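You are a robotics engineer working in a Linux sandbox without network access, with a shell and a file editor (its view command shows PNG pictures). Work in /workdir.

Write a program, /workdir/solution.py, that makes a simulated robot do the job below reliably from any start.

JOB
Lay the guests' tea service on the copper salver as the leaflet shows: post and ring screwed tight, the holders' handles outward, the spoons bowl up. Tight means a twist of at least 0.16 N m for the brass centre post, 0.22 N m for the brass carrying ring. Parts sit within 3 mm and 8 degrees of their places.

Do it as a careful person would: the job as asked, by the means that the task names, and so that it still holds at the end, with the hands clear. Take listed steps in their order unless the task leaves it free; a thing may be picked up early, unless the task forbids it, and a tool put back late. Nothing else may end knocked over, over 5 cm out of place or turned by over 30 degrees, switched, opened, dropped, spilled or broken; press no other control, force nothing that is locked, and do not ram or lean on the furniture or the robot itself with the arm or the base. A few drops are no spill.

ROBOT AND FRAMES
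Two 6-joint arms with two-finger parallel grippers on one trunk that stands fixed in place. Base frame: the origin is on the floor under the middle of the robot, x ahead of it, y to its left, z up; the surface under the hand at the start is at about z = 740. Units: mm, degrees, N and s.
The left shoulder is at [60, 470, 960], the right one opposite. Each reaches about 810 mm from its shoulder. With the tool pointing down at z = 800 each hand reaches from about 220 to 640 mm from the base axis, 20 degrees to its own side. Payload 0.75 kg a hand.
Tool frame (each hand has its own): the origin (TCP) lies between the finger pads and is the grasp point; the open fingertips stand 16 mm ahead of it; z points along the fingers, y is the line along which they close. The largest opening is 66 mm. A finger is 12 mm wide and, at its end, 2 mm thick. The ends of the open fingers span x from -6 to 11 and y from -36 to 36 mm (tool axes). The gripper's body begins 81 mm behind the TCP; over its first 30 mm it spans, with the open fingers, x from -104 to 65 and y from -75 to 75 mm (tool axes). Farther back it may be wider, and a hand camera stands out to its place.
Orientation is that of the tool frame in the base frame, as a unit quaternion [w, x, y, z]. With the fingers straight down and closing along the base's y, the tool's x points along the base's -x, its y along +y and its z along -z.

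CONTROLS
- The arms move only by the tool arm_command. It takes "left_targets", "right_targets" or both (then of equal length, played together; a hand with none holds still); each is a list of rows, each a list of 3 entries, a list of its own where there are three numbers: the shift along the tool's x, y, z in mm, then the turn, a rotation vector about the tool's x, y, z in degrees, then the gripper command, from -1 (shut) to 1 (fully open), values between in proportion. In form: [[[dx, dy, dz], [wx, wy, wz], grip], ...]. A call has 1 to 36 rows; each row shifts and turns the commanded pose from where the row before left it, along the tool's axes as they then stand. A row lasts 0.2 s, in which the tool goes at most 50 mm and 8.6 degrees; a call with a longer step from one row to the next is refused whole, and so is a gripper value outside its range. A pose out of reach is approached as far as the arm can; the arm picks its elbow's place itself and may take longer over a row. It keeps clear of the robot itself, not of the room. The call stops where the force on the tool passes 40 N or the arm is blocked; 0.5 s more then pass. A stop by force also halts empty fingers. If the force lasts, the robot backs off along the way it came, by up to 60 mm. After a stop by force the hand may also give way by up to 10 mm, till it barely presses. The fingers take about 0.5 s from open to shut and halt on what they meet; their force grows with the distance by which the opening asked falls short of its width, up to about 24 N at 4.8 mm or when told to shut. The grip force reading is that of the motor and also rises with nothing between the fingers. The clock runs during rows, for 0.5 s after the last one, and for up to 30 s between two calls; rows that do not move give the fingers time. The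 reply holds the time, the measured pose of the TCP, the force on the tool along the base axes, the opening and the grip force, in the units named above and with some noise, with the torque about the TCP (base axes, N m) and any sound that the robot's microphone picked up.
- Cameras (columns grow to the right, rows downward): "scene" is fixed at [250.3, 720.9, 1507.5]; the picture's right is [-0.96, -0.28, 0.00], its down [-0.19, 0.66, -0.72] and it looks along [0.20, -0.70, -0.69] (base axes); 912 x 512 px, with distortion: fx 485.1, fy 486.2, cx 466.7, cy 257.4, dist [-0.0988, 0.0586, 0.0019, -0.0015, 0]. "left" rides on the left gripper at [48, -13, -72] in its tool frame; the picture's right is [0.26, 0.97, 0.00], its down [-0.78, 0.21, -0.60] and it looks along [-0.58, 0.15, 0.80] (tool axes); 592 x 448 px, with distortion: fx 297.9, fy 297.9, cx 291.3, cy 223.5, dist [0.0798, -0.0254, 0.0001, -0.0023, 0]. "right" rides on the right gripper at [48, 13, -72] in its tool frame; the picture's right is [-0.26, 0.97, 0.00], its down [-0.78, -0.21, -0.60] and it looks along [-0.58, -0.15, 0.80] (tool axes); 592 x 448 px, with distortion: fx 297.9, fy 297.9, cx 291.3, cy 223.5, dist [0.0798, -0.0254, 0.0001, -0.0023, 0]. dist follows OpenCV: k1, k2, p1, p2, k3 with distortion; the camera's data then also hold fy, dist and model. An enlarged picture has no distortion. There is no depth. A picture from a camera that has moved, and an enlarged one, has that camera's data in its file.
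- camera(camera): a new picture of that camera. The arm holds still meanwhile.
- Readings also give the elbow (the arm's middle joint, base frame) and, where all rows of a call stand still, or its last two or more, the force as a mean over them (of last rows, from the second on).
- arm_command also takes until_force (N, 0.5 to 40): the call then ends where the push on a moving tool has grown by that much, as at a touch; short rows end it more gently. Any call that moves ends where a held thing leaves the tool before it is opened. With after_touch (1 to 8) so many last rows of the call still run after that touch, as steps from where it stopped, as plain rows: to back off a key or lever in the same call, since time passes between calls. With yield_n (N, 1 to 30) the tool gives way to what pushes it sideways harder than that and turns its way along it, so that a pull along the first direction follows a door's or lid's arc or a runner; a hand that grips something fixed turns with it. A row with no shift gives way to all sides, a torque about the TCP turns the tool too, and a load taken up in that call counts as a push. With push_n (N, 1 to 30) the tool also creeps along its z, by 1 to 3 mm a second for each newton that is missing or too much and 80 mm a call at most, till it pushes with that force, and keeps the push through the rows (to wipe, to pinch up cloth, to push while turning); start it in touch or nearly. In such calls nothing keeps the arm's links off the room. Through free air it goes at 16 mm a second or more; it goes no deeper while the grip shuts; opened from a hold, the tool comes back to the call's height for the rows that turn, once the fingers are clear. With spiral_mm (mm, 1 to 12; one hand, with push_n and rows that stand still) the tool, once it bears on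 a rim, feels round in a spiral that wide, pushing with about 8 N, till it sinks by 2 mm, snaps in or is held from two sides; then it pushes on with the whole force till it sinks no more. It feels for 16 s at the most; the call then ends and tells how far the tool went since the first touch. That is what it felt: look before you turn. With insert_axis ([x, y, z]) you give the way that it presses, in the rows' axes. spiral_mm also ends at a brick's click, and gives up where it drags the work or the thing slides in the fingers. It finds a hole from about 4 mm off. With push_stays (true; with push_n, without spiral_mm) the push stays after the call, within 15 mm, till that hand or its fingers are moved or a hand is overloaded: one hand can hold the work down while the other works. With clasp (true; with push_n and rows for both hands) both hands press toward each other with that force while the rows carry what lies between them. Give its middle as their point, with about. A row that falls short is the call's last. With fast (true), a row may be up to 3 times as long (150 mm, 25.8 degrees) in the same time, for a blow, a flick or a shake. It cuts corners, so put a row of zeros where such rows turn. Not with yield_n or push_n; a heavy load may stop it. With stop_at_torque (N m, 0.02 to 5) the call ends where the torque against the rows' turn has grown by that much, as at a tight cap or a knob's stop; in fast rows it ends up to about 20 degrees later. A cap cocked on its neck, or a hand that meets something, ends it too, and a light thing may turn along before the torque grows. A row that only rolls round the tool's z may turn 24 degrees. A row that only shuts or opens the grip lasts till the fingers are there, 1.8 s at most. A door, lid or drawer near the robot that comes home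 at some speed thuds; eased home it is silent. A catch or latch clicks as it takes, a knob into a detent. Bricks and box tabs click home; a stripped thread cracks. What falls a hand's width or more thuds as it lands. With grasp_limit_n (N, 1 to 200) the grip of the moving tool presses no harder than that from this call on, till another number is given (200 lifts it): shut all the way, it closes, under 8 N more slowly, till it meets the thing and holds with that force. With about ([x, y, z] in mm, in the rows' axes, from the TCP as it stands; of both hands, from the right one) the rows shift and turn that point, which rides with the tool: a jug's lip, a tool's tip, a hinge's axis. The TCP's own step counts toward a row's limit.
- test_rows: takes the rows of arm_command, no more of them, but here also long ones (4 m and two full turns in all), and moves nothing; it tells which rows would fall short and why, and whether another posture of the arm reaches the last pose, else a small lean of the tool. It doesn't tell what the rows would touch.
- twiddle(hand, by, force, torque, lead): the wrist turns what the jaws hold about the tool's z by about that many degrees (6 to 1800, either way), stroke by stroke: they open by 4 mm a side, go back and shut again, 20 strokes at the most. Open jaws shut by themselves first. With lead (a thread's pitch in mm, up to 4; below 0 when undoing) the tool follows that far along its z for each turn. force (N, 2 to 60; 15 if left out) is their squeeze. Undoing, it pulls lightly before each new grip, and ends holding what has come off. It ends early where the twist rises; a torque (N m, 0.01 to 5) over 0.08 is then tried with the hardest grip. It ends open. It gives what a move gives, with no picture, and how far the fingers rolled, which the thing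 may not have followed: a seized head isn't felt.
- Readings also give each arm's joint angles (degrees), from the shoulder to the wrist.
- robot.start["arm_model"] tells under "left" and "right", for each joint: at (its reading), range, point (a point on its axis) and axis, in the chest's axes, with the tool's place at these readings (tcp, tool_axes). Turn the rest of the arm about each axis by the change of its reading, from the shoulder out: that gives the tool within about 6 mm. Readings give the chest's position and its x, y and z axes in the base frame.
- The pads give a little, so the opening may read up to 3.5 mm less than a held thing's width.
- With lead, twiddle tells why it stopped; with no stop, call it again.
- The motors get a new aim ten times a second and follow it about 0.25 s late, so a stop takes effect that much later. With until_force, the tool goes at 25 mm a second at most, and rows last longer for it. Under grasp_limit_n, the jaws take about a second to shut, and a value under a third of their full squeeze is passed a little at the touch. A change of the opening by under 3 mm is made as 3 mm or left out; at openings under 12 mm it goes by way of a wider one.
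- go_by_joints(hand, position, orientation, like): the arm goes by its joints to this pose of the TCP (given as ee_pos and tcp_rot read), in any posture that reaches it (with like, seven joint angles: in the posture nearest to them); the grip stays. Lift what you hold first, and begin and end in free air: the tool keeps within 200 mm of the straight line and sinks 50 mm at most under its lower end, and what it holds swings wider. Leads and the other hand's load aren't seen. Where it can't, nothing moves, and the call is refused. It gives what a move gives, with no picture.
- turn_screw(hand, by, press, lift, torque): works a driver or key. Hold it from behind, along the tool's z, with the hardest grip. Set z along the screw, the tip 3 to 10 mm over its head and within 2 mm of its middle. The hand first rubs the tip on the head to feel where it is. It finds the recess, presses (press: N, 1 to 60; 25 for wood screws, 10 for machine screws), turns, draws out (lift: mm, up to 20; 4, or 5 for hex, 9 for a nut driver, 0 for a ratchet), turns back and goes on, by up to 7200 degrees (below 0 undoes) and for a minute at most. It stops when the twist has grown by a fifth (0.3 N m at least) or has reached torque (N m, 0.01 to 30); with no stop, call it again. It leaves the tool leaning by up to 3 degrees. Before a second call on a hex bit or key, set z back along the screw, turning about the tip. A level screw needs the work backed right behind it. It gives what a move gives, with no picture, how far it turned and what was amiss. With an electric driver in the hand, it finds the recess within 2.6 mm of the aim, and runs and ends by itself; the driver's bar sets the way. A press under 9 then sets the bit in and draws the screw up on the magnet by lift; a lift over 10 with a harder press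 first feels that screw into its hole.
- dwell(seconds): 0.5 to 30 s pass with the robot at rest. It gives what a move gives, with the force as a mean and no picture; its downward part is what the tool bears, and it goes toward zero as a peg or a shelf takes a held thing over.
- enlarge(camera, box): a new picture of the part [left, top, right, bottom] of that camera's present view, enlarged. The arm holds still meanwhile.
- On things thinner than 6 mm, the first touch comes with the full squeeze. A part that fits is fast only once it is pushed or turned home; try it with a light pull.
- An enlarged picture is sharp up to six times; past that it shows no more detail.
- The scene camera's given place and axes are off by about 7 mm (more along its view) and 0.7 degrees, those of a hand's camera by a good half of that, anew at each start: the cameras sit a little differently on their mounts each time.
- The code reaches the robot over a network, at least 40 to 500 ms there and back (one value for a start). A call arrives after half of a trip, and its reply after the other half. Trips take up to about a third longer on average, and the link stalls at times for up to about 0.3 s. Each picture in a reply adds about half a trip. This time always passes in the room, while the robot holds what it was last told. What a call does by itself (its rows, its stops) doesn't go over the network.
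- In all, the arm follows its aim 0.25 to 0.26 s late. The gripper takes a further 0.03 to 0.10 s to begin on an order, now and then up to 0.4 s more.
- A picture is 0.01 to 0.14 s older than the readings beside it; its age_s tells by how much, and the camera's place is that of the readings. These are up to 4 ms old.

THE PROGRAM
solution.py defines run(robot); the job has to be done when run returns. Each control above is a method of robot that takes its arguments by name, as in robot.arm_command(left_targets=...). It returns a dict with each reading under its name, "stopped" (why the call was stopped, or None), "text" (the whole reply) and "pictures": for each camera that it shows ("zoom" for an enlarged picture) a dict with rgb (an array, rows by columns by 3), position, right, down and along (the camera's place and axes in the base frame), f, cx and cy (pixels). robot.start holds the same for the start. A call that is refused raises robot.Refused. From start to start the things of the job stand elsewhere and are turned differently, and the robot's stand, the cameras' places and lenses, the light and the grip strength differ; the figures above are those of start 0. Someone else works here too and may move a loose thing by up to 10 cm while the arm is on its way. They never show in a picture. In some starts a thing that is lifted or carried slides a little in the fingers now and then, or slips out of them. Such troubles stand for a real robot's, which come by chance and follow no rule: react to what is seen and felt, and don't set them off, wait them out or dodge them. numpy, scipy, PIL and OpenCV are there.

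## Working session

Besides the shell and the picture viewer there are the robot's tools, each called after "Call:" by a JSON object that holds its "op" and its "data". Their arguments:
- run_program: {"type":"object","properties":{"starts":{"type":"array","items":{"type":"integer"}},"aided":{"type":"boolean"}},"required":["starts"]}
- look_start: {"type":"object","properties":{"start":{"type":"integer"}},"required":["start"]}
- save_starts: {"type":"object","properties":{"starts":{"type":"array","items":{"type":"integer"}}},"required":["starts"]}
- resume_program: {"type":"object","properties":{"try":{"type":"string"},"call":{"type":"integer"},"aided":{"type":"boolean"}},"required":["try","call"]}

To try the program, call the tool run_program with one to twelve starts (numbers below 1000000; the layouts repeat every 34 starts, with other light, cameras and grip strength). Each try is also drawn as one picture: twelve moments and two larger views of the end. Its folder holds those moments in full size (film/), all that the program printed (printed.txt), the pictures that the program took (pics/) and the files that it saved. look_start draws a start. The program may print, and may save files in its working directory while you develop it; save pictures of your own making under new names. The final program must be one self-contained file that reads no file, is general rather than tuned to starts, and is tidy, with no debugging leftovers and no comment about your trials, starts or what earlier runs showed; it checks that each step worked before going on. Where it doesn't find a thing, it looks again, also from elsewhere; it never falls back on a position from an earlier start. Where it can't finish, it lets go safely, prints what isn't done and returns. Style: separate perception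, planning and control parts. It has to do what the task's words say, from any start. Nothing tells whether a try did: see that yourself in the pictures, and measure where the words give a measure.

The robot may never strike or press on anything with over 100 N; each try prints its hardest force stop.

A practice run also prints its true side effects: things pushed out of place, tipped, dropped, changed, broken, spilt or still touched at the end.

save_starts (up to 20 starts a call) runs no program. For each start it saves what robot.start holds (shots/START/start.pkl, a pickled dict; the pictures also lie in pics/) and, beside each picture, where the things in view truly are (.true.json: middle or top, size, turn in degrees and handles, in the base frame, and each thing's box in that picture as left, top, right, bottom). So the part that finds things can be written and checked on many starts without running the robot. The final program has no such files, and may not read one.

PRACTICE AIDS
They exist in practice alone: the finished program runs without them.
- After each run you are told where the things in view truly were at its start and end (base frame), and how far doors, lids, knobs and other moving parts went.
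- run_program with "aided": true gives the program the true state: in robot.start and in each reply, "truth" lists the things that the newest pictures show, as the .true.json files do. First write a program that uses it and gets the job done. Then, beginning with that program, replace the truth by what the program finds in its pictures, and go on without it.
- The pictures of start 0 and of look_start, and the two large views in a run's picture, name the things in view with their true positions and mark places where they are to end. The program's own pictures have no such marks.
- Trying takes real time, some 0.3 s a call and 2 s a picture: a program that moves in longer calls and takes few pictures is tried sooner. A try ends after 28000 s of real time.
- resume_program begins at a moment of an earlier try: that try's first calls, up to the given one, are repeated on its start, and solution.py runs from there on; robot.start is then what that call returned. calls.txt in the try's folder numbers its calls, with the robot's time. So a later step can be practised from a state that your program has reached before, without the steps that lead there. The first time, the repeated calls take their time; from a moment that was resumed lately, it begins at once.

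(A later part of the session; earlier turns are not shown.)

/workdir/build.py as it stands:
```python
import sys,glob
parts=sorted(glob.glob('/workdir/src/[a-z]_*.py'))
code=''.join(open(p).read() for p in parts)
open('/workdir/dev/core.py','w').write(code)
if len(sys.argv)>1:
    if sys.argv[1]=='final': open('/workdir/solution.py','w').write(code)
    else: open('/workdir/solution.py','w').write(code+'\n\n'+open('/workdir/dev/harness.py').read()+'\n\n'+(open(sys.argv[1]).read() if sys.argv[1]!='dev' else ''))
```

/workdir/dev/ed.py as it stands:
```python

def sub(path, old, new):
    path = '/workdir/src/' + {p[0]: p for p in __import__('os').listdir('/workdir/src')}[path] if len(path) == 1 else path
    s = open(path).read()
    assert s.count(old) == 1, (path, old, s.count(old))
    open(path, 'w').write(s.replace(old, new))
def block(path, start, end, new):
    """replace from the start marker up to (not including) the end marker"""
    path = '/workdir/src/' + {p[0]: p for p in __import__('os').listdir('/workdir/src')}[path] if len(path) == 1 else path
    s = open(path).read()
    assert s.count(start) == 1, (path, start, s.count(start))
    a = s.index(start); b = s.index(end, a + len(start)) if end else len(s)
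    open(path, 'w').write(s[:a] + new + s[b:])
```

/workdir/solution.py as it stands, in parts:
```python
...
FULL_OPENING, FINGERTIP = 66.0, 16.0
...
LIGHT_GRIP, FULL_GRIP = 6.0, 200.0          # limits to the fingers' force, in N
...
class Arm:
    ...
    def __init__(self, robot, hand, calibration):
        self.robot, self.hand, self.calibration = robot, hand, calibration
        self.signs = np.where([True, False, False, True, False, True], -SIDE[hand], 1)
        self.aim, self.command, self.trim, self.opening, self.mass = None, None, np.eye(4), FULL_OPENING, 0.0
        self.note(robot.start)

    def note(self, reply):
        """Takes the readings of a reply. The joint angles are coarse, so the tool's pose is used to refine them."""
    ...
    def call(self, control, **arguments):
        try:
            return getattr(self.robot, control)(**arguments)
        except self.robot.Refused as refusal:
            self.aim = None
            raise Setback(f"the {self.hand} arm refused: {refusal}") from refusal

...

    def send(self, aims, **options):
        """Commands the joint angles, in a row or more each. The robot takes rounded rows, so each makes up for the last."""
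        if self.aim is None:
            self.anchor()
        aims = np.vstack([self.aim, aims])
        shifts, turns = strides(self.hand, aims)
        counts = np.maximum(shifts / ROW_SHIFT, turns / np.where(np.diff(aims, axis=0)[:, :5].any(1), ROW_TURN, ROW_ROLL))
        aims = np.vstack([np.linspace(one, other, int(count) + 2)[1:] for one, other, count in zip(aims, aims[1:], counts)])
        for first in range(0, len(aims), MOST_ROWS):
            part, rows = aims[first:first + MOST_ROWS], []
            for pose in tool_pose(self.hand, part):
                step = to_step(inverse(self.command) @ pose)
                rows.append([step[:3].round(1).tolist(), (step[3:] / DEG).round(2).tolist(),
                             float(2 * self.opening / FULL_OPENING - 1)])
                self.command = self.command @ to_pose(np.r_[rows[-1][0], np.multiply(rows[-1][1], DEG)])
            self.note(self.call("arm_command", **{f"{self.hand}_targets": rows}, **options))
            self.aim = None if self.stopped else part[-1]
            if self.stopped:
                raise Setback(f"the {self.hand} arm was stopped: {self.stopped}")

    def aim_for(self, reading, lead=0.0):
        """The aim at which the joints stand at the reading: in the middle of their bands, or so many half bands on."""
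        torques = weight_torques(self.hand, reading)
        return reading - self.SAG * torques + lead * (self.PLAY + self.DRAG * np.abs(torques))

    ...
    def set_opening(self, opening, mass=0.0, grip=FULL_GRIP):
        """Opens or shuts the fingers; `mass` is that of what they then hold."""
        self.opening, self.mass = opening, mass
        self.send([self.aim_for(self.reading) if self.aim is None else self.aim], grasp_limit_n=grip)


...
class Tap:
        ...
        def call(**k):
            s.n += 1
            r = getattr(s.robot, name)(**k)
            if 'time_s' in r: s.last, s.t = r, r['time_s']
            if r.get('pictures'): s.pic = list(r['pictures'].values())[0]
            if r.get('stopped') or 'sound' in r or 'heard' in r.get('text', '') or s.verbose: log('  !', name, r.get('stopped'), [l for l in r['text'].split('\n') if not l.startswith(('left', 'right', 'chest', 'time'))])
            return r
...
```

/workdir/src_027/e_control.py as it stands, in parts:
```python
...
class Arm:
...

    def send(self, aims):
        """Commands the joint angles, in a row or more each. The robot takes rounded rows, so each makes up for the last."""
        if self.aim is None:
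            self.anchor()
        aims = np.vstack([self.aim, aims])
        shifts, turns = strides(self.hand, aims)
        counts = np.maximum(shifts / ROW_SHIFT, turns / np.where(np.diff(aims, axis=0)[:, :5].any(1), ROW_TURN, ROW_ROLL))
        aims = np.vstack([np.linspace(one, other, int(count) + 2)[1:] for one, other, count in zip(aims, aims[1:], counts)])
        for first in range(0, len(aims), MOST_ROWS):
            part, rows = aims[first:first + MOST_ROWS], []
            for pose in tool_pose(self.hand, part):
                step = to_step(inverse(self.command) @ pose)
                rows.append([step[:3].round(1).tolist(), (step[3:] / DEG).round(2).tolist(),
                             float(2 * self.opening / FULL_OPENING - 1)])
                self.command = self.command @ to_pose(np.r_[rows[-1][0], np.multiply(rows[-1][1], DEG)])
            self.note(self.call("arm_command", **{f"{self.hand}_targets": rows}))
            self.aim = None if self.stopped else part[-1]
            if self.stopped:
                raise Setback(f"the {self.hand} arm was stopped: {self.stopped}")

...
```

```bash
cd /workdir && sed -n 420,540p src/f_job.py; cat dev/harness.py; cat dev/lg.sh
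```

```text
            first = plan.via or own_place()
            if plan.tipping:
                first.allow_tipping()
            return [first] + stopovers(self.world, thing)

        things, plan = self.candidates(kind, name), None
        for close in (np.inf, CLOSE_COST) * bool(things):
            plan = plan or plan_transfer(self.world, things, own_place(), self.penalties, close)
        if plan is None:
            self.penalties.clear()
            raise Setback(f"there is no {kind.name} to be had")
        thing, depth = plan.thing, origin_of(self.world, plan.thing).depth
        try:
            self.close_on(thing, self.approach(plan))
            if thing.place is None:
                (self.draw_out if thing.socketed else self.lift)(depth)
                self.put(places)
            if kind in TIGHT and thing.place is not None and plan.grasp.coaxial:
                self.screw()
            self.leave()
            if plan.via:
                thing.place = None
            elif thing.place is None:
                raise Setback(f"the {kind.name} doesn't sit in its place")
        except Setback:
            self.penalties[thing, plan.hand] = self.penalties.get((thing, plan.hand), 0) + plan.misgivings()
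            raise

    def recover(self):
        """Frees the working hand after a setback: what it still holds is set down, and it draws back."""
        arm, thing = self.arm, self.held
        if thing and arm.empty:
            self.traces.append(carry(arm.tool @ self.in_hand, thing.kind.shape.centre))
            self.held = None
        elif thing:
            moved = (arm.tool @ self.in_hand - thing.pose)[:3, 3]
            if thing.place is None and norm(moved[:2]) < 8 and moved[2] < origin_of(self.world, thing).depth + 3:
                arm.slide(shift(z=-moved[2]) @ arm.tool, SLOW)
            elif thing.place is None:
                if self.astray:
                    self.overview()
                self.put(lambda: stopovers(self.world, thing) + last_resorts(self.world, thing, arm.tool @ self.in_hand))
            self.leave()
        if self.grasp:
            self.withdraw()
        if self.astray:
            self.overview()

    def inspect(self):
        """Looks the laid salver over from several sides; what is out of place is then due again."""
        self.world.views.clear()
        centre = carry(inverse(self.world.calibration.mat()), self.world.calibration.salver()[:3, 3])[:2]
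        self.scan(centre - 100, centre + 100, 2.2)
        gone = []
        for thing in self.world.things:
            matches = measure(self.world, self.world.views, thing) if on_salver(self.world, thing) else NO_MATCHES
            if presence(matches) > SEEN:
                thing.place = self.world.place_of(thing, 1.25)
            elif presence(matches) < ABSENT and matches[:, 1].sum() > 80 and thing.kind not in TIGHT:
                gone.append(thing)
        self.lose(gone)

    def due(self):
        """The kinds and the names of the places that are still to be done, in the leaflet's order."""
        sitting = {(thing.kind, thing.place) for thing in self.world.things if thing.tight or thing.kind not in TIGHT}
        return [(kind, place.name) for kind in KINDS for place in places_for(self.world, kind) if (kind, place.name) not in sitting]

    def lay(self):
        """Works through the leaflet, and starts a step anew where it goes wrong.

        The salver is inspected before the holders are filled, and at the end.
        """
        tries, unchecked = collections.Counter(), None
        while self.due() or unchecked:
            kind, name = (self.due() or [(None, None)])[0]
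            tries[kind, name] += 1
            if tries[kind, name] > MOST_TRIES:
                return
            try:
                self.recover()
                while self.uncalibrated:
                    self.find_salver(self.uncalibrated[0])
                if self.traces or kind and not self.candidates(kind, name):
                    self.search()
                if kind is None or kind is GLASS and unchecked is HOLDER:
                    self.inspect()
                    unchecked = None
                elif (kind, name) in self.due():
                    if kind is POST and not any(on_salver(self.world, thing) for thing in self.world.things):
                        self.draw_salver()
                    unchecked = kind
                    self.fill(kind, name)
            except MISHAPS as mishap:
                print(f"Setback: {mishap}.")

    def finish(self):
        """Leaves the hands empty and clear."""
        for _ in range(3):
            try:
                self.recover()
                self.park(self.arm)
                return
            except MISHAPS as mishap:
                print(f"Setback: {mishap}.")


def run(robot):
    job = Job(robot)
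    job.lay()
    job.finish()
    undone = collections.Counter(kind.name for kind, _ in job.due())
    print("Not done: " + ", ".join(f"{count} x {name}" for name, count in undone.items()) if undone else "The service is laid.")
# ---------------------------------------------------------------- dev harness
import sys, pickle, time, io, traceback, os
np.set_printoptions(suppress=True, linewidth=220, precision=2)
class _P(pickle.Pickler):
    def persistent_id(s, o):
        if isinstance(o, Kind): return 'kind:' + o.name
        if isinstance(o, Tap): return 'robot'
class _U(pickle.Unpickler):
    def persistent_load(s, i): return s.robot if i == 'robot' else {k.name: k for k in KINDS}[i[5:]]
    def find_class(s, m, n): return globals()[n] if n in ('Job','World','Arm','Thing','Calibration','View','Grasp','Place','Transfer') else super().find_class(m, n)
def dump(o, f):
    for c in (Job, World, Arm, Thing, Calibration, View, Grasp, Place, Transfer):
        c.__module__ = 'devmod'; setattr(sys.modules.setdefault('devmod', type(sys)('devmod')), c.__name__, c)
    with open(f, 'wb') as h: _P(h).dump(o)
def load(f, robot=None):
    u = _U(open(f, 'rb')); u.robot = robot; return u.load()
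class Tap:
    def __init__(s, robot): s.robot, s.start, s.Refused, s.n, s.last, s.t, s.verbose = robot, robot.start, robot.Refused, 0, robot.start, 0, False
    def __getattr__(s, name):
        def call(**k):
            s.n += 1
            r = getattr(s.robot, name)(**k)
            if 'time_s' in r: s.last, s.t = r, r['time_s']
            if r.get('pictures'): s.pic = list(r['pictures'].values())[0]
            if r.get('stopped') or 'sound' in r or 'heard' in r.get('text', '') or s.verbose: log('  !', name, r.get('stopped'), [l for l in r['text'].split('\n') if not l.startswith(('left', 'right', 'chest', 'time'))])
            return r
        return call
TAP = None
def log(*a): print(f'[{TAP.n} {TAP.t:.0f}s {time.process_time():.0f}c]' if TAP else '', *a, flush=True)
def pstr(p): return f'{p[:3,3].round(1)} t{tilt_of(p)/DEG:.1f} y{yaw_of(p)/DEG:.0f}'
def sstr(p): return to_step(p) / [1, 1, 1, DEG, DEG, DEG]
def wrap_fn(owner, name, after=None, before=None):
    f = getattr(owner, name) if owner else globals()[name]
    def g(*a, **k):
        if before: before(*a, **k)
        r = f(*a, **k)
        if after: after(r, *a, **k)
        return r
    setattr(owner, name, g) if owner else globals().__setitem__(name, g)
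def overlay(view, rgb, items, k=1.5):
    im = cv2.resize(np.ascontiguousarray(rgb[..., ::-1]), None, fx=k, fy=k, interpolation=cv2.INTER_CUBIC); b = inverse(view.camera)
    for shape, pose, col in items:
        s = view.visible_edges(shape, b @ pose, [(a, b @ c) for a, c, _ in items if c is not pose], 6 / k)
        for p in view.project(carry(b @ pose, s[:, :3])): cv2.circle(im, tuple((((p + .5) * k - .5) * 16).astype(int).tolist()), 11, col, -1, cv2.LINE_AA, 4)
    return im
def world_items(w): return [(SALVER, w.calibration.salver(), (255, 0, 255)), (MAT, w.calibration.mat(), (255, 0, 255))] + [(t.kind.shape, t.pose, (0, 255, 0)) for t in w.things]
def checkpoint(job, extra=None):
    v, job.world.views = job.world.views, []
    dump((job, extra), f'state_{TAP.n}.pkl'); job.world.views = v; log('checkpoint', TAP.n)
def trace():
    def pic(v, arm):
        v.call = TAP.n; cv2.imwrite(f'look_{TAP.n}.png', TAP.pic['rgb'][..., ::-1])
    wrap_fn(Arm, 'picture', pic)
    def loc(r, w, v, held=None):
        log(' locate', v.hand, r, 'mat', w.calibration.state[32:] / [1, 1, DEG, 1, 1, DEG], 'trim', sstr(inverse(tool_pose(v.hand, v.joints + w.calibration.joint_errors(v.hand, v.joints))) @ v.tool), 'tool', v.tool[:3, 3].round())
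    def loc0(w, v, held=None):
        dump((w.calibration, w.things, held, v.hand, v.joints, v.opening, v.focal, v.centre, v.beside), f'look_{v.call}.pkl')
    wrap_fn(World, 'locate', loc, loc0)
    wrap_fn(None, 'refine', lambda r, w, vs, kind, pose, *a, **k: log('  refine', kind.name, pstr(r[0]), 'moved', (r[0][:3, 3] - pose[:3, 3]).round(1), 'sup', round(support(r[1]), 2), 'pre', round(presence(r[1]), 2), r[1][:, 1].round()))
    last = {}
    wrap_fn(None, 'fit_thing', lambda r, *a, **k: last.update(m=r[1], p=r[0]))
    wrap_fn(None, 'fit_held', lambda r, w, v, kind, ih: log('  held', kind.name, *(('change', sstr(r @ inverse(ih)).round(1), 'foot', r[:3, 3].round(1), 'dfoot', (r - ih)[:3, 3].round(1), pstr(v[0].tool @ r)) if r is not None else ('NOT SEEN',)), 'sup', round(support(last['m']), 2), 'pre', round(presence(last['m']), 2), last['m'][:, 1].round(), 'gap', v[0].opening))
    wrap_fn(None, 'fit_seated', lambda r, w, vs, kind, pose, *a, **k: log('  seated', kind.name, pstr(r[0]), 'moved', (r[0][:3, 3] - pose[:3, 3]).round(1), 'sup', round(support(r[1]), 2), 'pre', round(presence(r[1]), 2), r[1][:, 1].round()))
    wrap_fn(None, 'vanished', lambda r, *a: r and log('  VANISHED', [(t.kind.name, pstr(t.pose)) for t in r]))
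    wrap_fn(None, 'recognise', lambda r, w, lo, hi, le, a: log('RECOGNISE', lo, hi, le, a, len(w.views), 'views; missing', [k.name for k in w.missing()], *([f'\n    T {t.kind.name} {t.middle.round()} t{tilt_of(t.pose)/DEG:.0f} {t.place}' for t in w.things if not hasattr(t, 'told') and not setattr(t, 'told', 1)])))
    def po(r, w, t, *a):
        l = min(inverse(w.calibration.salver() @ LAYOUT[t.kind]) @ t.pose, key=lambda p: norm(p[:3, 3])); h = t.kind.height / 2 * UP
        log('PLACE', t.kind.name, r, 'off', (carry(l, h) - h).round(1), f'tilt {tilt_of(l)/DEG:.1f} yaw {yaw_of(l)/DEG:.0f}')
    wrap_fn(World, 'place_of', po)
    wrap_fn(Job, 'fill', None, lambda job, kind, name: (checkpoint(job), log('FILL', kind.name, name)))
    wrap_fn(Setback, '__init__', lambda r, s, m: log('SETBACK', m))
    def sl(r, arm, tool, speed=STEADY, point=TCP, *a, **k):
        log('   slide', speed, 'err', carry(arm.tool, point) - carry(tool, point), sstr(inverse(tool) @ arm.tool)[3:], 'F', arm.readings['wrist_force'])
    wrap_fn(Arm, 'slide', sl)
    n0 = [0]
    wrap_fn(Arm, 'settle', lambda r, arm, tool, point=TCP, *a, **k: log('   settle', TAP.n - n0[0], 'err', carry(arm.tool, point) - carry(tool, point)), lambda *a, **k: n0.__setitem__(0, TAP.n))
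    wrap_fn(Arm, 'dip', lambda r, arm, tool, point, b: log('   dip err', carry(arm.tool, point) - carry(tool, point), 'F', arm.readings['wrist_force']))
    wrap_fn(Arm, 'twist', lambda r, arm, ax, ang, p: log('   twist', round(ang / DEG), p, r, 'roll', round(arm.reading[5] / DEG), arm.tool[:3, 3], 'F', arm.readings['wrist_force'], arm.gap))
    wrap_fn(Job, 'close_on', lambda r, job, t, tool: t.kind in TIGHT and log('  runout', job.grasp.runout.round(1), job.grasp.pose[:3, 3]))
    wrap_fn(Job, 'inspect', None, lambda job: (checkpoint(job), log('FILL inspect')))
    wrap_fn(None, 'plan_pull', lambda r, w: log('plan pull', r and (r[0], r[1][:3, 3], r[2])))
    wrap_fn(None, 'plan_watch', lambda r, w, c, h, j, p, a: log('plan watch', len(r) and (tool_pose(h, r[0]) @ CAMERA_MOUNT[h])[:3, 3] - p[:3, 3], a))
    wrap_fn(Job, 'beside_socket', lambda r, job, p: job.held.kind is SPOON and log('  LOWER beside', r, (carry(job.arm.tool @ job.in_hand, p.depth * UP) - p.pose[:3, 3])[:2]))
    wrap_fn(Job, 'draw_out', lambda r, job, d: log('  DRAWN'))
    wrap_fn(Job, 'lower', lambda r, *a: log('  LOWER short', round(r, 1)))
    wrap_fn(Arm, 'set_opening', lambda r, arm, o, *a, **k: log('   grip', o, 'gap', arm.gap, arm.readings['grasp_force']))
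    wrap_fn(None, 'plan_transfer', lambda r, *a: log('plan', r and (r.thing.kind.name, pstr(r.thing.pose), r.hand, round(r.cost, 1), r.via and r.via.pose[:3, 3])))
    wrap_fn(None, 'plan_grip', lambda r, w, p, *a: log(' grip', r and (r[0], 'w', grasps_of(p.thing.kind)[r[0]].width, r[1][:3, 3], r[1][:3, 2])))
    wrap_fn(None, 'plan_release', lambda r, c, h, g, *a: log(' release', r and (r[0].name, pstr(r[1]), (r[1] @ g.pose)[:3, 2])))
def trace_follow():
    st={}
    def b(arm,way,*a,**k): st['q']=arm.joints; st['r']=arm.reading; st['t']=TAP.t
    def a(r,arm,way,speed,*a,**k):
        g=np.atleast_2d(way)[-1]; log('      f',round(speed),'want',(g-st['q'])/DEG,'err',(arm.joints-g)/DEG)
    wrap_fn(Arm,'follow',a,b)
true_run = run
def resume(robot, path):
    job, _ = load(path, robot); job.uncalibrated = []
    job.lay(); job.finish(); log('DUE', [(k.name, n) for k, n in job.due()])
def main(robot): true_run(robot)
def run(robot):
    global TAP
    sys.stdout = open('out.txt', 'w'); TAP = Tap(robot); trace()
    try: main(TAP)
    except Exception: traceback.print_exc(file=sys.stdout)
    log('end')
#!/bin/bash
# lg.sh RUN [brief|mid|all] [from] [to]
f=/workdir/runs/$1/out.txt; m=${2:-brief}
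case $m in
brief) p='FILL|PLACE|SETBACK|RECOG|    T |VANISH|NOT SEEN|  ! |Trace|Error|  File|DUE|Not done|laid|Giving|end$|LOWER';;
mid) p='FILL|PLACE|SETBACK|RECOG|    T |VANISH|  ! |Trace|Error|  File|DUE|Not done|laid|Giving|end$|LOWER|plan|held|seated|refine|grip|release|False';;
all) p='.';;
esac
awk -v a=${3:-0} -v b=${4:-99999} '{ if (match($0,/^\[[0-9]+ /)) n=substr($0,2,RLENGTH-2)+0; if (n>=a && n<=b) print }' $f | grep -E "$p" | sed -e 's/np.float64//g; s/np.int64//g; s/array//g; s/  */ /g; s/ [0-9]*c\]/]/' | cut -c1-${W:-170}
```

```bash
cd /workdir && ls runs | tail -20; ls runs/033_start43 | head -20; sed -n 1,12p runs/033_start43/calls.txt | cut -c1-250; grep -n "grasp_limit" runs/033_start43/calls.txt | cut -c1-250 | head -60
```

```text
027_start4
027_start7
028_start0
028_start24
028_start3
029_start2
029_start24
030_start24
031_start3
032_start40
032_start41
032_start42
032_start43
032_start44
032_start45
033_start24
033_start3
033_start41
033_start42
033_start43
calls.txt
film
film.png
look_11.pkl
look_11.png
look_112.pkl
look_112.png
look_13.pkl
look_13.png
look_133.pkl
look_133.png
look_15.pkl
look_15.png
look_156.pkl
look_156.png
look_17.pkl
look_17.png
look_177.pkl
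look_177.png
look_19.pkl
1 0.9 s go_by_joints
2 4.1 s arm_command
3 5.0 s go_by_joints
4 9.4 s arm_command
5 9.5 s enlarge
6 12.3 s arm_command
7 12.3 s enlarge
8 15.6 s arm_command
9 15.7 s enlarge
10 18.9 s arm_command
11 19.0 s enlarge
12 22.8 s arm_command
```

```bash
cd /workdir && for s in 41 42 43 3 24; do echo == $s; grep -E "   grip 0 |DRAWN" runs/033_start$s/out.txt | sed 's/ [0-9]*c\]/]/' | awk '{printf "%s | ", $0} /DRAWN/{print ""}' | cut -c1-260 | tail -8; done
```

```text
== 41
[52 154s]    grip 0 gap 27.1 23.9 | [82 221s]    grip 0 gap 27.1 23.4 | [115 274s]    grip 0 gap 27.1 23.6 | [137 305s]    grip 0 gap 27.4 22.9 | [163 341s]    grip 0 gap 27.1 22.6 | [185 372s]    grip 0 gap 27.4 23.1 | [207 402s]    grip 0 gap 27.1 22.8 | [22
[265 522s]    grip 0 gap 4.3 8.2 | [271 533s]    grip 0 gap 4.0 23.0 | [271 533s]   DRAWN | 
[319 632s]    grip 0 gap 4.3 8.4 | [325 645s]    grip 0 gap 4.0 22.8 | [325 645s]   DRAWN | 
[361 715s]    grip 0 gap 4.6 7.3 | [367 727s]    grip 0 gap 4.0 22.6 | [367 727s]   DRAWN | 
== 42
[56 136s]    grip 0 gap 26.8 32.8 | [86 192s]    grip 0 gap 27.0 33.4 | [121 232s]    grip 0 gap 26.8 32.7 | [143 255s]    grip 0 gap 27.2 33.0 | [172 286s]    grip 0 gap 26.8 33.0 | [196 312s]    grip 0 gap 27.2 33.3 | [220 348s]    grip 0 gap 4.4 8.4 | [237 
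[282 473s]    grip 0 gap 4.4 8.3 | [288 485s]    grip 0 gap 3.6 32.7 | [288 485s]   DRAWN | 
[347 574s]    grip 0 gap 4.4 8.0 | [373 624s]    grip 0 gap 3.8 32.8 | [379 636s]    grip 0 gap 3.8 33.1 | [379 636s]   DRAWN | 
[423 714s]    grip 0 gap 4.6 4.9 | 
== 43
[51 125s]    grip 0 gap 14.8 32.8 | [67 155s]    grip 0 gap 26.8 33.4 | [91 196s]    grip 0 gap 26.8 33.2 | [114 229s]    grip 0 gap 27.1 33.3 | [137 252s]    grip 0 gap 26.9 32.6 | [158 274s]    grip 0 gap 26.9 32.4 | [179 295s]    grip 0 gap 27.1 33.2 | [200
[265 427s]    grip 0 gap 4.6 4.1 | [271 438s]    grip 0 gap 4.7 5.2 | [271 438s]   DRAWN | 
[320 516s]    grip 0 gap 4.5 6.5 | [326 526s]    grip 0 gap 4.5 6.2 | [326 526s]   DRAWN | 
[366 600s]    grip 0 gap 4.4 8.8 | [372 610s]    grip 0 gap 4.4 8.5 | [372 610s]   DRAWN | 
== 3
[81 235s]    grip 0 gap 27.0 27.1 | [110 284s]    grip 0 gap 27.0 27.4 | [126 301s]    grip 0 gap 27.2 26.7 | [148 324s]    grip 0 gap 27.0 27.0 | [169 346s]    grip 0 gap 27.0 26.8 | [192 371s]    grip 0 gap 27.2 26.7 | [221 412s]    grip 0 gap 4.4 6.8 | [227
[295 546s]    grip 0 gap 4.4 6.9 | [301 558s]    grip 0 gap 3.8 26.9 | [301 558s]   DRAWN | 
[344 634s]    grip 0 gap 4.4 6.6 | [350 643s]    grip 0 gap 3.8 26.5 | [350 643s]   DRAWN | 
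[395 723s]    grip 0 gap 4.6 6.9 | [401 733s]    grip 0 gap 3.8 27.4 | [401 733s]   DRAWN | 
== 24
[60 179s]    grip 0 gap 14.8 26.8 | [80 221s]    grip 0 gap 27.0 27.1 | [105 274s]    grip 0 gap 27.3 26.9 | [128 313s]    grip 0 gap 27.0 27.1 | [155 348s]    grip 0 gap 27.3 26.7 | [177 376s]    grip 0 gap 27.0 27.2 | [199 404s]    grip 0 gap 27.0 27.0 | [22
[315 625s]    grip 0 gap 4.6 6.6 | [321 634s]    grip 0 gap 3.8 26.9 | [321 634s]   DRAWN | 
[365 725s]    grip 0 gap 4.6 6.3 | [371 737s]    grip 0 gap 3.8 26.8 | [371 737s]   DRAWN | 
[409 816s]    grip 0 gap 4.6 7.2 | [415 827s]    grip 0 gap 3.8 26.6 | [415 827s]   DRAWN | 
[451 904s]    grip 0 gap 4.6 6.6 | [457 917s]    grip 0 gap 3.8 27.2 | [457 917s]   DRAWN | 
[492 995s]    grip 0 gap 4.6 5.8 | [498 1007s]    grip 0 gap 3.8 27.1 | [498 1007s]   DRAWN | 
```

```bash
cd /workdir && W=200 dev/lg.sh 033_start42 all 340 382 | grep -v "settle\|slide" | head -70; echo; W=160 dev/lg.sh 033_start43 mid 230 380 | grep -E "plan |   grip| grip"; W=160 dev/lg.sh 033_start42 mid 200 440 | grep -E "plan \(| grip [0-9]"; grep -n "socketed" src/*.py
```

```text
[341 563s] locate right True mat [487.81 117.03 -0.22 0.33 0.36 -0.58] trim [-1.26 -0.29 -0.2 0.2 -0.07 0.04] tool [ 614. -131. 877.]
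[341 563s] seated spoon [ 634. -101.6 751.8] t9.1 y96 moved [2. 0.1 0. ] sup 0.81 pre 1.23 [118.]
[341 563s] grip ((4), 'w', (4.8), ([ 619.19, -107.82, 847.02]), ([ 0.21, 0.67, -0.71]))
[344 567s] locate right True mat [487.77 116.88 -0.23 0.28 0.48 -0.57] trim [-1.05 -0.7 -0.06 0.18 -0.11 0.05] tool [ 614. -122. 864.]
[344 567s] seated spoon [ 633.9 -101.9 751.7] t8.7 y96 moved [ 0. -0.2 -0.2] sup 0.77 pre 1.19 [134.]
[347 574s] grip 0 gap 4.4 8.0
[352 588s] SETBACK the spoon doesn't come up
Setback: the spoon doesn't come up.
[355 593s] grip 31.8 gap 31.4 0.0
[357 596s] grip 40 gap 40.4 0.0
[358 596s] locate right True mat [487.23 115.82 -0.2 0.28 0.55 -0.55] trim [-0.94 -0.35 -0.36 0.1 -0.02 0.05] tool [ 627. -133. 888.]
[358 596s] seated spoon [ 632.2 -103.5 752. ] t6.4 y78 moved [ 0.4 1.5 -4.7] sup 0.69 pre 0.99 [74.]
[358 596s] PLACE spoon None off [ -53.1 -159.6 -4.3] tilt 6.4 yaw 34
[358 596s] checkpoint 358
[358 596s] FILL spoon 3
[358 596s] plan ('spoon', '[ 632.2 -103.5 752. ] t6.4 y78', 'right', (2.9), None)
[358 596s] grip ((56), 'w', (4.8), ([ 620.83, -107.47, 844.08]), ([ 0.21, 0.61, -0.76]))
[362 607s] locate right True mat [486.86 116.18 -0.14 0.25 0.25 -0.56] trim [ 0.97 0.55 -1.7 -0.05 -0.06 0.09] tool [ 612. -132. 876.]
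[362 607s] seated spoon [ 631.2 -102.7 752. ] t5.8 y84 moved [-0.9 0.3 -0. ] sup 0.62 pre 0.95 [82.]
[362 607s] grip ((57), 'w', (4.8), ([ 621.15, -108.74, 843.57]), ([ 0.15, 0.7 , -0.7 ]))
[365 611s] locate right True mat [486.76 116.4 -0.13 0.26 0.13 -0.57] trim [ 0.48 0.26 -0.99 0.02 0.03 0.07] tool [ 618. -124. 861.]
[365 611s] seated spoon [ 632.2 -102.6 752.1] t6.3 y81 moved [ 1.1 -0.2 0.1] sup 0.79 pre 1.12 [91.]
[373 624s] grip 0 gap 3.8 32.8
[379 636s] grip 0 gap 3.8 33.1
[379 636s] DRAWN
[380 636s] locate right True mat [486.96 116.03 -0.09 0.24 0.12 -0.56] trim [ 0.3 -0.11 -0.02 -0.02 0.03 0.03] tool [ 630. -107. 905.]
[380 636s] held spoon change [-0. 0.2 -0. 0.8 0. 1.8] foot [-64.4 -2. 70.9] dfoot [-0. -2.9 -0. ] [ 629.2 -100.6 809.5] t1.1 y83 sup 0.75 pre 0.65 [31.] gap 3.8
[380 636s] release (3, '[552.9 48.9 756. ] t0.0 y29', ([ 0.63, 0.34, -0.7 ]))

[248 390s] grip 31.8 gap 31.8 0.1
[250 393s] grip 40 gap 39.8 0.1
[252 393s] plan ('spoon', '[630.2 -65.7 752. ] t3.9 y89', 'right', (4.1), None)
[256 410s] grip ((2), 'w', (4.8), ([622.94, -68.87, 847.85]), ([ 0.26, 0.74, -0.62]))
[259 417s] grip ((74), 'w', (4.8), ([620.5 , -74.24, 852.29]), ([ 0.27, 0.75, -0.6 ]))
[265 427s] grip 0 gap 4.6 4.1
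[271 438s] grip 0 gap 4.7 5.2
[275 447s] plan watch [-204.68 176.5 190.54] [-0.89 0.46 -0.01]
[298 476s] grip 31.8 gap 31.6 0.1
[300 480s] grip 40 gap 39.6 0.1
[302 480s] plan ('spoon', '[ 630.3 -107.1 751.6] t3.8 y89', 'right', (1.4), None)
[302 480s] grip ((58), 'w', (4.8), ([ 624.14, -113.8 , 842.94]), ([ 0.06, 0.77, -0.64]))
[307 496s] grip ((58), 'w', (4.8), ([ 623.62, -114.52, 843.38]), ([ 0.06, 0.77, -0.64]))
[320 516s] grip 0 gap 4.5 6.5
[326 526s] grip 0 gap 4.5 6.2
[331 541s] plan watch [-180.84 208.74 197.5 ] [ 0.54 -0.84 0.01]
[349 564s] grip 31.8 gap 31.5 0.1
[351 567s] grip 40 gap 40.5 0.1
[353 567s] plan ('spoon', '[ 630.4 -150.1 751.7] t3.9 y90', 'right', (1.0), None)
[353 567s] grip ((57), 'w', (4.8), ([ 624.03, -156.55, 843.6 ]), ([ 0.05, 0.71, -0.7 ]))
[359 588s] grip ((57), 'w', (4.8), ([ 623.07, -156.47, 843.96]), ([ 0.08, 0.7 , -0.71]))
[366 600s] grip 0 gap 4.4 8.8
[372 610s] grip 0 gap 4.4 8.5
[376 617s] plan watch [-218.46 -159.9 169.51] [ 0.86 0.52 -0. ]
[207 322s] grip 43.6 gap 44.0 0.1
[209 325s] grip 43.6 gap 44.0 0.1
[210 325s] plan ('spoon', '[632. -16.5 751.9] t4.0 y92', 'left', (3.0), None)
[220 348s] grip 0 gap 4.4 8.4
[225 358s] grip 31.8 gap 31.6 0.1
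[227 362s] grip 40 gap 40.4 0.1
[228 362s] plan ('spoon', '[632. -16.2 751.9] t3.1 y126', 'left', (2.9), None)
[237 386s] grip 0 gap 4.4 8.0
[243 394s] grip 0 gap 4.4 8.3
[265 435s] grip 31.8 gap 31.4 0.1
[267 438s] grip 40 gap 40.4 0.2
[269 438s] plan ('spoon', '[631.2 -58.8 752.1] t3.9 y93', 'right', (3.8), None)
[282 473s] grip 0 gap 4.4 8.3
[288 485s] grip 0 gap 3.6 32.7
[332 546s] grip 31.8 gap 31.6 0.1
[334 550s] grip 40 gap 39.6 0.1
[336 550s] plan ('spoon', '[ 631.9 -101.5 751.8] t4.0 y91', 'right', (1.6), None)
[347 574s] grip 0 gap 4.4 8.0
[355 593s] grip 31.8 gap 31.4 0.0
[357 596s] grip 40 gap 40.4 0.0
[358 596s] plan ('spoon', '[ 632.2 -103.5 752. ] t6.4 y78', 'right', (2.9), None)
[373 624s] grip 0 gap 3.8 32.8
[379 636s] grip 0 gap 3.8 33.1
[406 679s] grip 31.8 gap 31.8 0.0
[408 683s] grip 40 gap 39.8 0.1
[410 683s] plan ('spoon', '[ 631.2 -144.9 751.9] t3.5 y89', 'right', (1.0), None)
[423 714s] grip 0 gap 4.6 4.9
src/c_perception.py:329:    def socketed(self):
src/c_perception.py:369:                if all(norm(thing.pose[:2, 3] - pose[:2, 3]) > 12 for thing in self.things if thing.socketed)]
src/c_perception.py:654:    if thing.place is not None or thing.socketed:
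src/d_planning.py:268:    if thing.socketed:
src/f_job.py:242:        if thing.kind is SPOON and not thing.socketed:
src/f_job.py:246:        arm.set_opening(0, thing.kind.mass, LIGHT_GRIP if thing.socketed else FULL_GRIP)
src/f_job.py:435:                (self.draw_out if thing.socketed else self.lift)(depth)
```

```bash
cd /workdir && W=220 dev/lg.sh 033_start43 all 260 380 | grep -E "held|grip [0-9]" | sed 's/change.*sup/sup/'; W=220 dev/lg.sh 033_start42 all 230 270 | grep -E "held|grip [0-9]" | sed 's/change.*sup/sup/'; sed -n 263,274p runs/033_start43/calls.txt; sed -n 370,380p runs/033_start42/calls.txt
```

```text
[265 427s] grip 0 gap 4.6 4.1
[271 438s] grip 0 gap 4.7 5.2
[272 438s] held spoon sup 0.78 pre 1.11 [112.] gap 4.7
[278 451s] held spoon sup 0.72 pre 1.09 [111. 53.] gap 4.6
[296 474s] held spoon sup 0.7 pre 1.03 [103. 31.] gap 4.7
[298 476s] grip 31.8 gap 31.6 0.1
[300 480s] grip 40 gap 39.6 0.1
[320 516s] grip 0 gap 4.5 6.5
[326 526s] grip 0 gap 4.5 6.2
[327 526s] held spoon NOT SEEN sup 0.48 pre 0.4 [13.] gap 4.5
[334 545s] held spoon sup 0.68 pre 0.88 [24. 36.] gap 4.5
[347 561s] held spoon sup 0.83 pre 0.93 [23. 23.] gap 4.5
[349 564s] grip 31.8 gap 31.5 0.1
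[351 567s] grip 40 gap 40.5 0.1
[366 600s] grip 0 gap 4.4 8.8
[372 610s] grip 0 gap 4.4 8.5
[373 610s] held spoon NOT SEEN sup 0.78 pre 0.59 [20.] gap 4.4
[379 623s] held spoon sup 0.77 pre 0.92 [20. 46.] gap 4.4
[237 386s] grip 0 gap 4.4 8.0
[243 394s] grip 0 gap 4.4 8.3
[244 394s] held spoon NOT SEEN sup 0.57 pre 0.45 [21.] gap 4.4
[251 418s] held spoon sup 0.85 pre 1.06 [23. 43.] gap 4.4
[263 433s] held spoon sup 0.74 pre 0.78 [20. 31.] gap 4.4
[265 435s] grip 31.8 gap 31.4 0.1
[267 438s] grip 40 gap 40.4 0.2
263 422.2 s arm_command
264 424.8 s arm_command
265 427.2 s arm_command
266 431.8 s arm_command
267 433.0 s arm_command
268 434.2 s arm_command
269 435.6 s arm_command
270 436.8 s arm_command
271 437.6 s arm_command
272 437.7 s enlarge
273 440.0 s arm_command
274 443.4 s arm_command
370 619.0 s arm_command
371 620.2 s arm_command
372 621.4 s arm_command
373 623.8 s arm_command
374 629.4 s arm_command
375 630.9 s arm_command
376 632.3 s arm_command
377 633.5 s arm_command
378 634.9 s arm_command
379 636.3 s arm_command
380 636.4 s enlarge
```

```bash
cd /workdir/dev && cat > _e.py <<'E'
from ed import *
sub('e', "self.aim, self.command, self.trim, self.opening, self.mass = None, None, np.eye(4), FULL_OPENING, 0.0",
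 "self.aim, self.command, self.trim = None, None, np.eye(4)\n        self.opening, self.grip, self.mass = FULL_OPENING, FULL_GRIP, 0.0")
sub('e', "def send(self, aims, **options):", "def send(self, aims):")
sub('e', '''self.note(self.call("arm_command", **{f"{self.hand}_targets": rows}, **options))''', '''self.note(self.call("arm_command", grasp_limit_n=self.grip, **{f"{self.hand}_targets": rows}))''')
sub('e', '''        self.opening, self.mass = opening, mass
        self.send([self.aim_for(self.reading) if self.aim is None else self.aim], grasp_limit_n=grip)''',
'''        self.opening, self.grip, self.mass = opening, grip, mass
        self.send([self.aim_for(self.reading) if self.aim is None else self.aim])''')
E
python3 _e.py; cd .. && grep -n "send(" src/*.py && python3 build.py && python3 build.py dev && python3 -c "import ast;ast.parse(open('solution.py').read())"
```

```text
src/e_control.py:94:    def send(self, aims):
src/e_control.py:139:        self.send(aims if pressing else aims + [aims[-1], self.aim_for(reached)])
src/e_control.py:203:        self.send([aim])
src/e_control.py:208:        self.send(self.aim_for(self.reading) + np.outer([0, angle], np.eye(6)[5]))
src/e_control.py:212:        self.send([self.aim_for(self.reading)])
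src/e_control.py:217:        self.send([self.aim_for(self.reading) if self.aim is None else self.aim])
```

Call:
{"op": "run_program", "data": {"starts": [46,47,48,49,50,51]}}

```text
start 46: the program ran to its end; ended at 1965 s after 1105 calls; force stops 0; side effects: none; picture: runs/034_start46/film.png
truly, at the start (base frame, mm): copper service salver middle [485.0, 120.0, 774.0], turned -90.0 degrees; copper sugar dish middle [441.0, -82.0, 769.0], turned -179.0 degrees; copper glass holder middle [365.0, 296.0, 774.0], turned -176.0 degrees; blue-rimmed tea glass middle [369.0, 386.0, 795.0], turned -44.0 degrees; copper glass lid middle [371.0, -224.0, 770.0], turned -77.0 degrees; guest spoon middle [627.0, -15.0, 804.0], turned -90.0 degrees; copper glass holder middle [452.0, 327.0, 774.0], turned 90.0 degrees; blue-rimmed tea glass middle [452.0, 435.0, 795.0], turned -90.0 degrees; copper glass lid middle [452.0, -198.0, 770.0], turned -90.0 degrees; guest spoon middle [627.0, -57.0, 804.0], turned -90.0 degrees; copper glass holder middle [538.0, 327.0, 774.0], turned 90.0 degrees; blue-rimmed tea glass middle [538.0, 435.0, 795.0], turned -90.0 degrees; copper glass lid middle [576.0, -281.0, 758.0], turned 158.0 degrees; guest spoon middle [627.0, -99.0, 804.0], turned -90.0 degrees; copper glass holder middle [624.0, 327.0, 774.0], turned 90.0 degrees; blue-rimmed tea glass middle [624.0, 435.0, 795.0], turned -90.0 degrees
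truly, at the end (base frame, mm): copper service salver middle [490.0, 120.0, 774.0], turned -91.0 degrees; copper sugar dish middle [491.0, 119.0, 861.0], turned 89.0 degrees; copper glass holder middle [581.0, 118.0, 778.0], turned -3.0 degrees; blue-rimmed tea glass middle [570.0, 118.0, 811.0], turned 3.0 degrees; copper glass lid middle [491.0, 200.0, 866.0], turned 57.0 degrees; guest spoon middle [561.0, 184.0, 808.0], turned -104.0 degrees; copper glass holder middle [491.0, 28.0, 778.0], turned -85.0 degrees; blue-rimmed tea glass middle [491.0, 200.0, 811.0], turned 28.0 degrees; copper glass lid middle [571.0, 117.0, 866.0], turned 134.0 degrees; guest spoon middle [425.0, 186.0, 808.0], turned 0.0 degrees; copper glass holder middle [491.0, 211.0, 778.0], turned 89.0 degrees; blue-rimmed tea glass middle [490.0, 40.0, 811.0], turned -105.0 degrees; copper glass lid middle [489.0, 41.0, 866.0], turned -136.0 degrees; guest spoon middle [557.0, 54.0, 808.0], turned 163.0 degrees; copper glass holder middle [398.0, 121.0, 778.0], turned 179.0 degrees; blue-rimmed tea glass middle [410.0, 121.0, 811.0], turned -29.0 degrees

start 47: the program ran to its end; ended at 390 s after 102 calls; force stops 0; side effects: none; picture: runs/034_start47/film.png
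truly, at the start (base frame, mm): copper service salver middle [385.0, 170.0, 774.0], turned -90.0 degrees; copper sugar dish middle [242.0, -30.0, 769.0], turned 76.0 degrees; copper glass holder middle [266.0, 377.0, 774.0], turned 90.0 degrees; blue-rimmed tea glass middle [264.0, 602.0, 765.0], turned 176.0 degrees; copper glass lid middle [260.0, -164.0, 770.0], turned -61.0 degrees; guest spoon middle [527.0, 35.0, 804.0], turned -90.0 degrees; copper glass holder middle [352.0, 377.0, 774.0], turned 90.0 degrees; blue-rimmed tea glass middle [352.0, 485.0, 795.0], turned -90.0 degrees; copper glass lid middle [352.0, -148.0, 770.0], turned -90.0 degrees; guest spoon middle [527.0, -7.0, 804.0], turned -90.0 degrees; copper glass holder middle [438.0, 377.0, 774.0], turned 90.0 degrees; blue-rimmed tea glass middle [438.0, 485.0, 795.0], turned -90.0 degrees; copper glass lid middle [438.0, -148.0, 770.0], turned -90.0 degrees; copper glass holder middle [524.0, 377.0, 774.0], turned 90.0 degrees; blue-rimmed tea glass middle [638.0, 466.0, 765.0], turned 90.0 degrees; copper glass lid middle [432.0, -240.0, 758.0], turned -114.0 degrees
truly, at the end (base frame, mm): copper service salver middle [385.0, 170.0, 774.0], turned -90.0 degrees; copper sugar dish middle [242.0, -30.0, 769.0], turned 76.0 degrees; copper glass holder middle [266.0, 377.0, 774.0], turned 90.0 degrees; blue-rimmed tea glass middle [264.0, 602.0, 765.0], turned 176.0 degrees; copper glass lid middle [260.0, -164.0, 770.0], turned -61.0 degrees; guest spoon middle [527.0, 35.0, 804.0], turned -90.0 degrees; copper glass holder middle [352.0, 377.0, 774.0], turned 90.0 degrees; blue-rimmed tea glass middle [352.0, 485.0, 795.0], turned -90.0 degrees; copper glass lid middle [352.0, -148.0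, 770.0], turned -90.0 degrees; guest spoon middle [527.0, -7.0, 804.0], turned -90.0 degrees; copper glass holder middle [438.0, 377.0, 774.0], turned 90.0 degrees; blue-rimmed tea glass middle [438.0, 485.0, 795.0], turned -90.0 degrees; copper glass lid middle [438.0, -148.0, 770.0], turned -90.0 degrees; guest spoon middle [527.0, -49.0, 804.0], turned -90.0 degrees; copper glass holder middle [524.0, 377.0, 774.0], turned 90.0 degrees; blue-rimmed tea glass middle [638.0, 466.0, 765.0], turned 90.0 degrees

start 48: the program ran to its end; ended at 2166 s after 1243 calls; force stops 0; side effects: none; picture: runs/034_start48/film.png
truly, at the start (base frame, mm): copper service salver middle [485.0, 70.0, 774.0], turned -90.0 degrees; copper sugar dish middle [352.0, -148.0, 769.0], turned 164.0 degrees; copper glass holder middle [366.0, 277.0, 774.0], turned 90.0 degrees; blue-rimmed tea glass middle [325.0, 473.0, 783.0], turned -91.0 degrees; copper glass lid middle [321.0, -252.0, 766.0], turned -149.0 degrees; guest spoon middle [627.0, -65.0, 804.0], turned -90.0 degrees; copper glass holder middle [452.0, 277.0, 774.0], turned 90.0 degrees; blue-rimmed tea glass middle [452.0, 385.0, 795.0], turned -90.0 degrees; copper glass lid middle [452.0, -248.0, 770.0], turned -90.0 degrees; guest spoon middle [627.0, -107.0, 804.0], turned -90.0 degrees; copper glass holder middle [538.0, 277.0, 774.0], turned 90.0 degrees; blue-rimmed tea glass middle [538.0, 385.0, 795.0], turned -90.0 degrees; copper glass lid middle [538.0, -248.0, 770.0], turned -90.0 degrees; guest spoon middle [627.0, -149.0, 804.0], turned -90.0 degrees; copper glass holder middle [624.0, 277.0, 774.0], turned 90.0 degrees; blue-rimmed tea glass middle [624.0, 385.0, 795.0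], turned -90.0 degrees
truly, at the end (base frame, mm): copper service salver middle [463.0, 88.0, 774.0], turned -89.0 degrees; copper sugar dish middle [462.0, 88.0, 861.0], turned 67.0 degrees; copper glass holder middle [461.0, 180.0, 778.0], turned 91.0 degrees; blue-rimmed tea glass middle [542.0, 89.0, 811.0], turned 58.0 degrees; copper glass lid middle [465.0, 8.0, 866.0], turned 71.0 degrees; guest spoon middle [528.0, 158.0, 808.0], turned 180.0 degrees; copper glass holder middle [464.0, -4.0, 778.0], turned -88.0 degrees; blue-rimmed tea glass middle [465.0, 7.0, 811.0], turned -113.0 degrees; copper glass lid middle [543.0, 90.0, 866.0], turned 54.0 degrees; guest spoon middle [392.0, 154.0, 808.0], turned -89.0 degrees; copper glass holder middle [370.0, 87.0, 778.0], turned -180.0 degrees; blue-rimmed tea glass middle [383.0, 87.0, 811.0], turned 31.0 degrees; copper glass lid middle [384.0, 86.0, 866.0], turned -179.0 degrees; guest spoon middle [532.0, 23.0, 808.0], turned -92.0 degrees; copper glass holder middle [553.0, 89.0, 778.0], turned -1.0 degrees; blue-rimmed tea glass middle [462.0, 168.0, 811.0], turned -30.0 degrees

start 49: the program ran to its end; ended at 2619 s after 1343 calls; force stops 0; side effects: none; picture: runs/034_start49/film.png
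truly, at the start (base frame, mm): copper service salver middle [535.0, 170.0, 774.0], turned -90.0 degrees; copper sugar dish middle [433.0, -35.0, 769.0], turned -90.0 degrees; copper glass holder middle [404.0, 363.0, 774.0], turned 120.0 degrees; blue-rimmed tea glass middle [377.0, 618.0, 765.0], turned -1.0 degrees; copper glass lid middle [362.0, -119.0, 764.0], turned 0.0 degrees; guest spoon middle [677.0, 35.0, 804.0], turned -90.0 degrees; copper glass holder middle [502.0, 377.0, 774.0], turned 90.0 degrees; blue-rimmed tea glass middle [502.0, 485.0, 795.0], turned -90.0 degrees; copper glass lid middle [502.0, -148.0, 770.0], turned -90.0 degrees; guest spoon middle [677.0, -7.0, 804.0], turned -90.0 degrees; copper glass holder middle [588.0, 377.0, 774.0], turned 90.0 degrees; blue-rimmed tea glass middle [588.0, 485.0, 795.0], turned -90.0 degrees; copper glass lid middle [472.0, -235.0, 758.0], turned 123.0 degrees; guest spoon middle [677.0, -49.0, 804.0], turned -90.0 degrees; copper glass holder middle [674.0, 377.0, 774.0], turned 90.0 degrees; blue-rimmed tea glass middle [674.0, 485.0, 795.0], turned -90.0 degrees
truly, at the end (base frame, mm): copper service salver middle [505.0, 180.0, 774.0], turned -86.0 degrees; copper sugar dish middle [505.0, 179.0, 861.0], turned 158.0 degrees; copper glass holder middle [512.0, 88.0, 778.0], turned -86.0 degrees; blue-rimmed tea glass middle [424.0, 174.0, 811.0], turned -164.0 degrees; copper glass lid middle [584.0, 186.0, 866.0], turned -35.0 degrees; guest spoon middle [564.0, 251.0, 808.0], turned -100.0 degrees; copper glass holder middle [498.0, 271.0, 778.0], turned 95.0 degrees; blue-rimmed tea glass middle [585.0, 185.0, 811.0], turned 81.0 degrees; copper glass lid middle [509.0, 99.0,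 866.0], turned -129.0 degrees; guest spoon middle [432.0, 241.0, 808.0], turned -87.0 degrees; copper glass holder middle [413.0, 174.0, 778.0], turned -176.0 degrees; blue-rimmed tea glass middle [510.0, 99.0, 811.0], turned -27.0 degrees; copper glass lid middle [499.0, 259.0, 866.0], turned -66.0 degrees; guest spoon middle [442.0, 109.0, 808.0], turned -160.0 degrees; copper glass holder middle [596.0, 186.0, 778.0], turned 4.0 degrees; blue-rimmed tea glass middle [498.0, 259.0, 811.0], turned 149.0 degrees

start 50: the program ran to its end; ended at 1703 s after 1036 calls; force stops 0; side effects: none; picture: runs/034_start50/film.png
truly, at the start (base frame, mm): copper service salver middle [385.0, 170.0, 774.0], turned -90.0 degrees; copper sugar dish middle [236.0, -56.0, 769.0], turned -173.0 degrees; copper glass holder middle [266.0, 377.0, 774.0], turned 90.0 degrees; blue-rimmed tea glass middle [280.0, 615.0, 765.0], turned 175.0 degrees; copper glass lid middle [251.0, -165.0, 770.0], turned -19.0 degrees; guest spoon middle [527.0, 35.0, 804.0], turned -90.0 degrees; copper glass holder middle [352.0, 377.0, 774.0], turned 90.0 degrees; blue-rimmed tea glass middle [352.0, 485.0, 795.0], turned -90.0 degrees; copper glass lid middle [344.0, -241.0, 758.0], turned 71.0 degrees; guest spoon middle [527.0, -7.0, 804.0], turned -90.0 degrees; copper glass holder middle [438.0, 377.0, 774.0], turned 90.0 degrees; blue-rimmed tea glass middle [438.0, 485.0, 795.0], turned -90.0 degrees; copper glass lid middle [438.0, -148.0, 770.0], turned -90.0 degrees; guest spoon middle [527.0, -49.0, 804.0], turned -90.0 degrees; copper glass holder middle [524.0, 377.0, 774.0], turned 90.0 degrees; blue-rimmed tea glass middle [524.0, 485.0, 795.0],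 turned -90.0 degrees
truly, at the end (base frame, mm): copper service salver middle [388.0, 170.0, 774.0], turned -90.0 degrees; copper sugar dish middle [388.0, 169.0, 861.0], turned -72.0 degrees; copper glass holder middle [297.0, 170.0, 778.0], turned 179.0 degrees; blue-rimmed tea glass middle [308.0, 169.0, 811.0], turned 104.0 degrees; copper glass lid middle [468.0, 170.0, 866.0], turned -27.0 degrees; guest spoon middle [329.0, 235.0, 808.0], turned -76.0 degrees; copper glass holder middle [388.0, 261.0, 778.0], turned 90.0 degrees; blue-rimmed tea glass middle [388.0, 249.0, 811.0], turned 82.0 degrees; copper glass lid middle [389.0, 90.0, 866.0], turned -173.0 degrees; guest spoon middle [458.0, 235.0, 808.0], turned -100.0 degrees; copper glass holder middle [387.0, 78.0, 778.0], turned -91.0 degrees; blue-rimmed tea glass middle [388.0, 89.0, 811.0], turned 150.0 degrees; copper glass lid middle [389.0, 248.0, 866.0], turned 172.0 degrees; guest spoon middle [457.0, 105.0, 808.0], turned -56.0 degrees; copper glass holder middle [479.0, 169.0, 778.0], turned 0.0 degrees; blue-rimmed tea glass middle [467.0, 169.0, 811.0], turned 56.0 degrees

start 51: the program ran to its end; ended at 1389 s after 758 calls; force stops 0; side effects: service lid is still touched; picture: runs/034_start51/film.png
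truly, at the start (base frame, mm): copper service salver middle [385.0, 120.0, 774.0], turned -90.0 degrees; copper sugar dish middle [283.0, -85.0, 769.0], turned -90.0 degrees; copper glass holder middle [247.0, 305.0, 774.0], turned -22.0 degrees; blue-rimmed tea glass middle [233.0, 516.0, 783.0], turned 99.0 degrees; copper glass lid middle [222.0, -227.0, 766.0], turned -44.0 degrees; guest spoon middle [527.0, -15.0, 804.0], turned -90.0 degrees; copper glass holder middle [352.0, 327.0, 774.0], turned 90.0 degrees; blue-rimmed tea glass middle [352.0, 435.0, 795.0], turned -90.0 degrees; copper glass lid middle [352.0, -198.0, 770.0], turned -90.0 degrees; guest spoon middle [527.0, -57.0, 804.0], turned -90.0 degrees; copper glass holder middle [438.0, 327.0, 774.0], turned 90.0 degrees; blue-rimmed tea glass middle [438.0, 435.0, 795.0], turned -90.0 degrees; copper glass lid middle [414.0, -290.0, 758.0], turned 67.0 degrees; guest spoon middle [527.0, -99.0, 804.0], turned -90.0 degrees; copper glass holder middle [524.0, 327.0, 774.0], turned 90.0 degrees; blue-rimmed tea glass middle [524.0, 435.0, 795.0], turned -90.0 degrees
truly, at the end (base frame, mm): copper service salver middle [388.0, 121.0, 774.0], turned -90.0 degrees; copper sugar dish middle [388.0, 120.0, 861.0], turned 97.0 degrees; copper glass holder middle [387.0, 28.0, 778.0], turned -90.0 degrees; blue-rimmed tea glass middle [389.0, 200.0, 811.0], turned 162.0 degrees; guest spoon middle [527.0, -15.0, 804.0], turned -90.0 degrees; copper glass holder middle [480.0, 121.0, 778.0], turned 0.0 degrees; blue-rimmed tea glass middle [307.0, 121.0, 811.0], turned -179.0 degrees; copper glass lid middle [468.0, 120.0, 866.0], turned 43.0 degrees; guest spoon middle [527.0, -57.0, 804.0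], turned -90.0 degrees; copper glass holder middle [389.0, 212.0, 778.0], turned 89.0 degrees; blue-rimmed tea glass middle [467.0, 120.0, 811.0], turned 149.0 degrees; copper glass lid middle [387.0, 39.0, 866.0], turned -69.0 degrees; guest spoon middle [527.0, -99.0, 804.0], turned -90.0 degrees; copper glass holder middle [297.0, 121.0, 778.0], turned 179.0 degrees; blue-rimmed tea glass middle [387.0, 39.0, 811.0], turned 62.0 degrees; copper glass lid middle [306.0, 122.0, 866.0], turned 74.0 degrees
```

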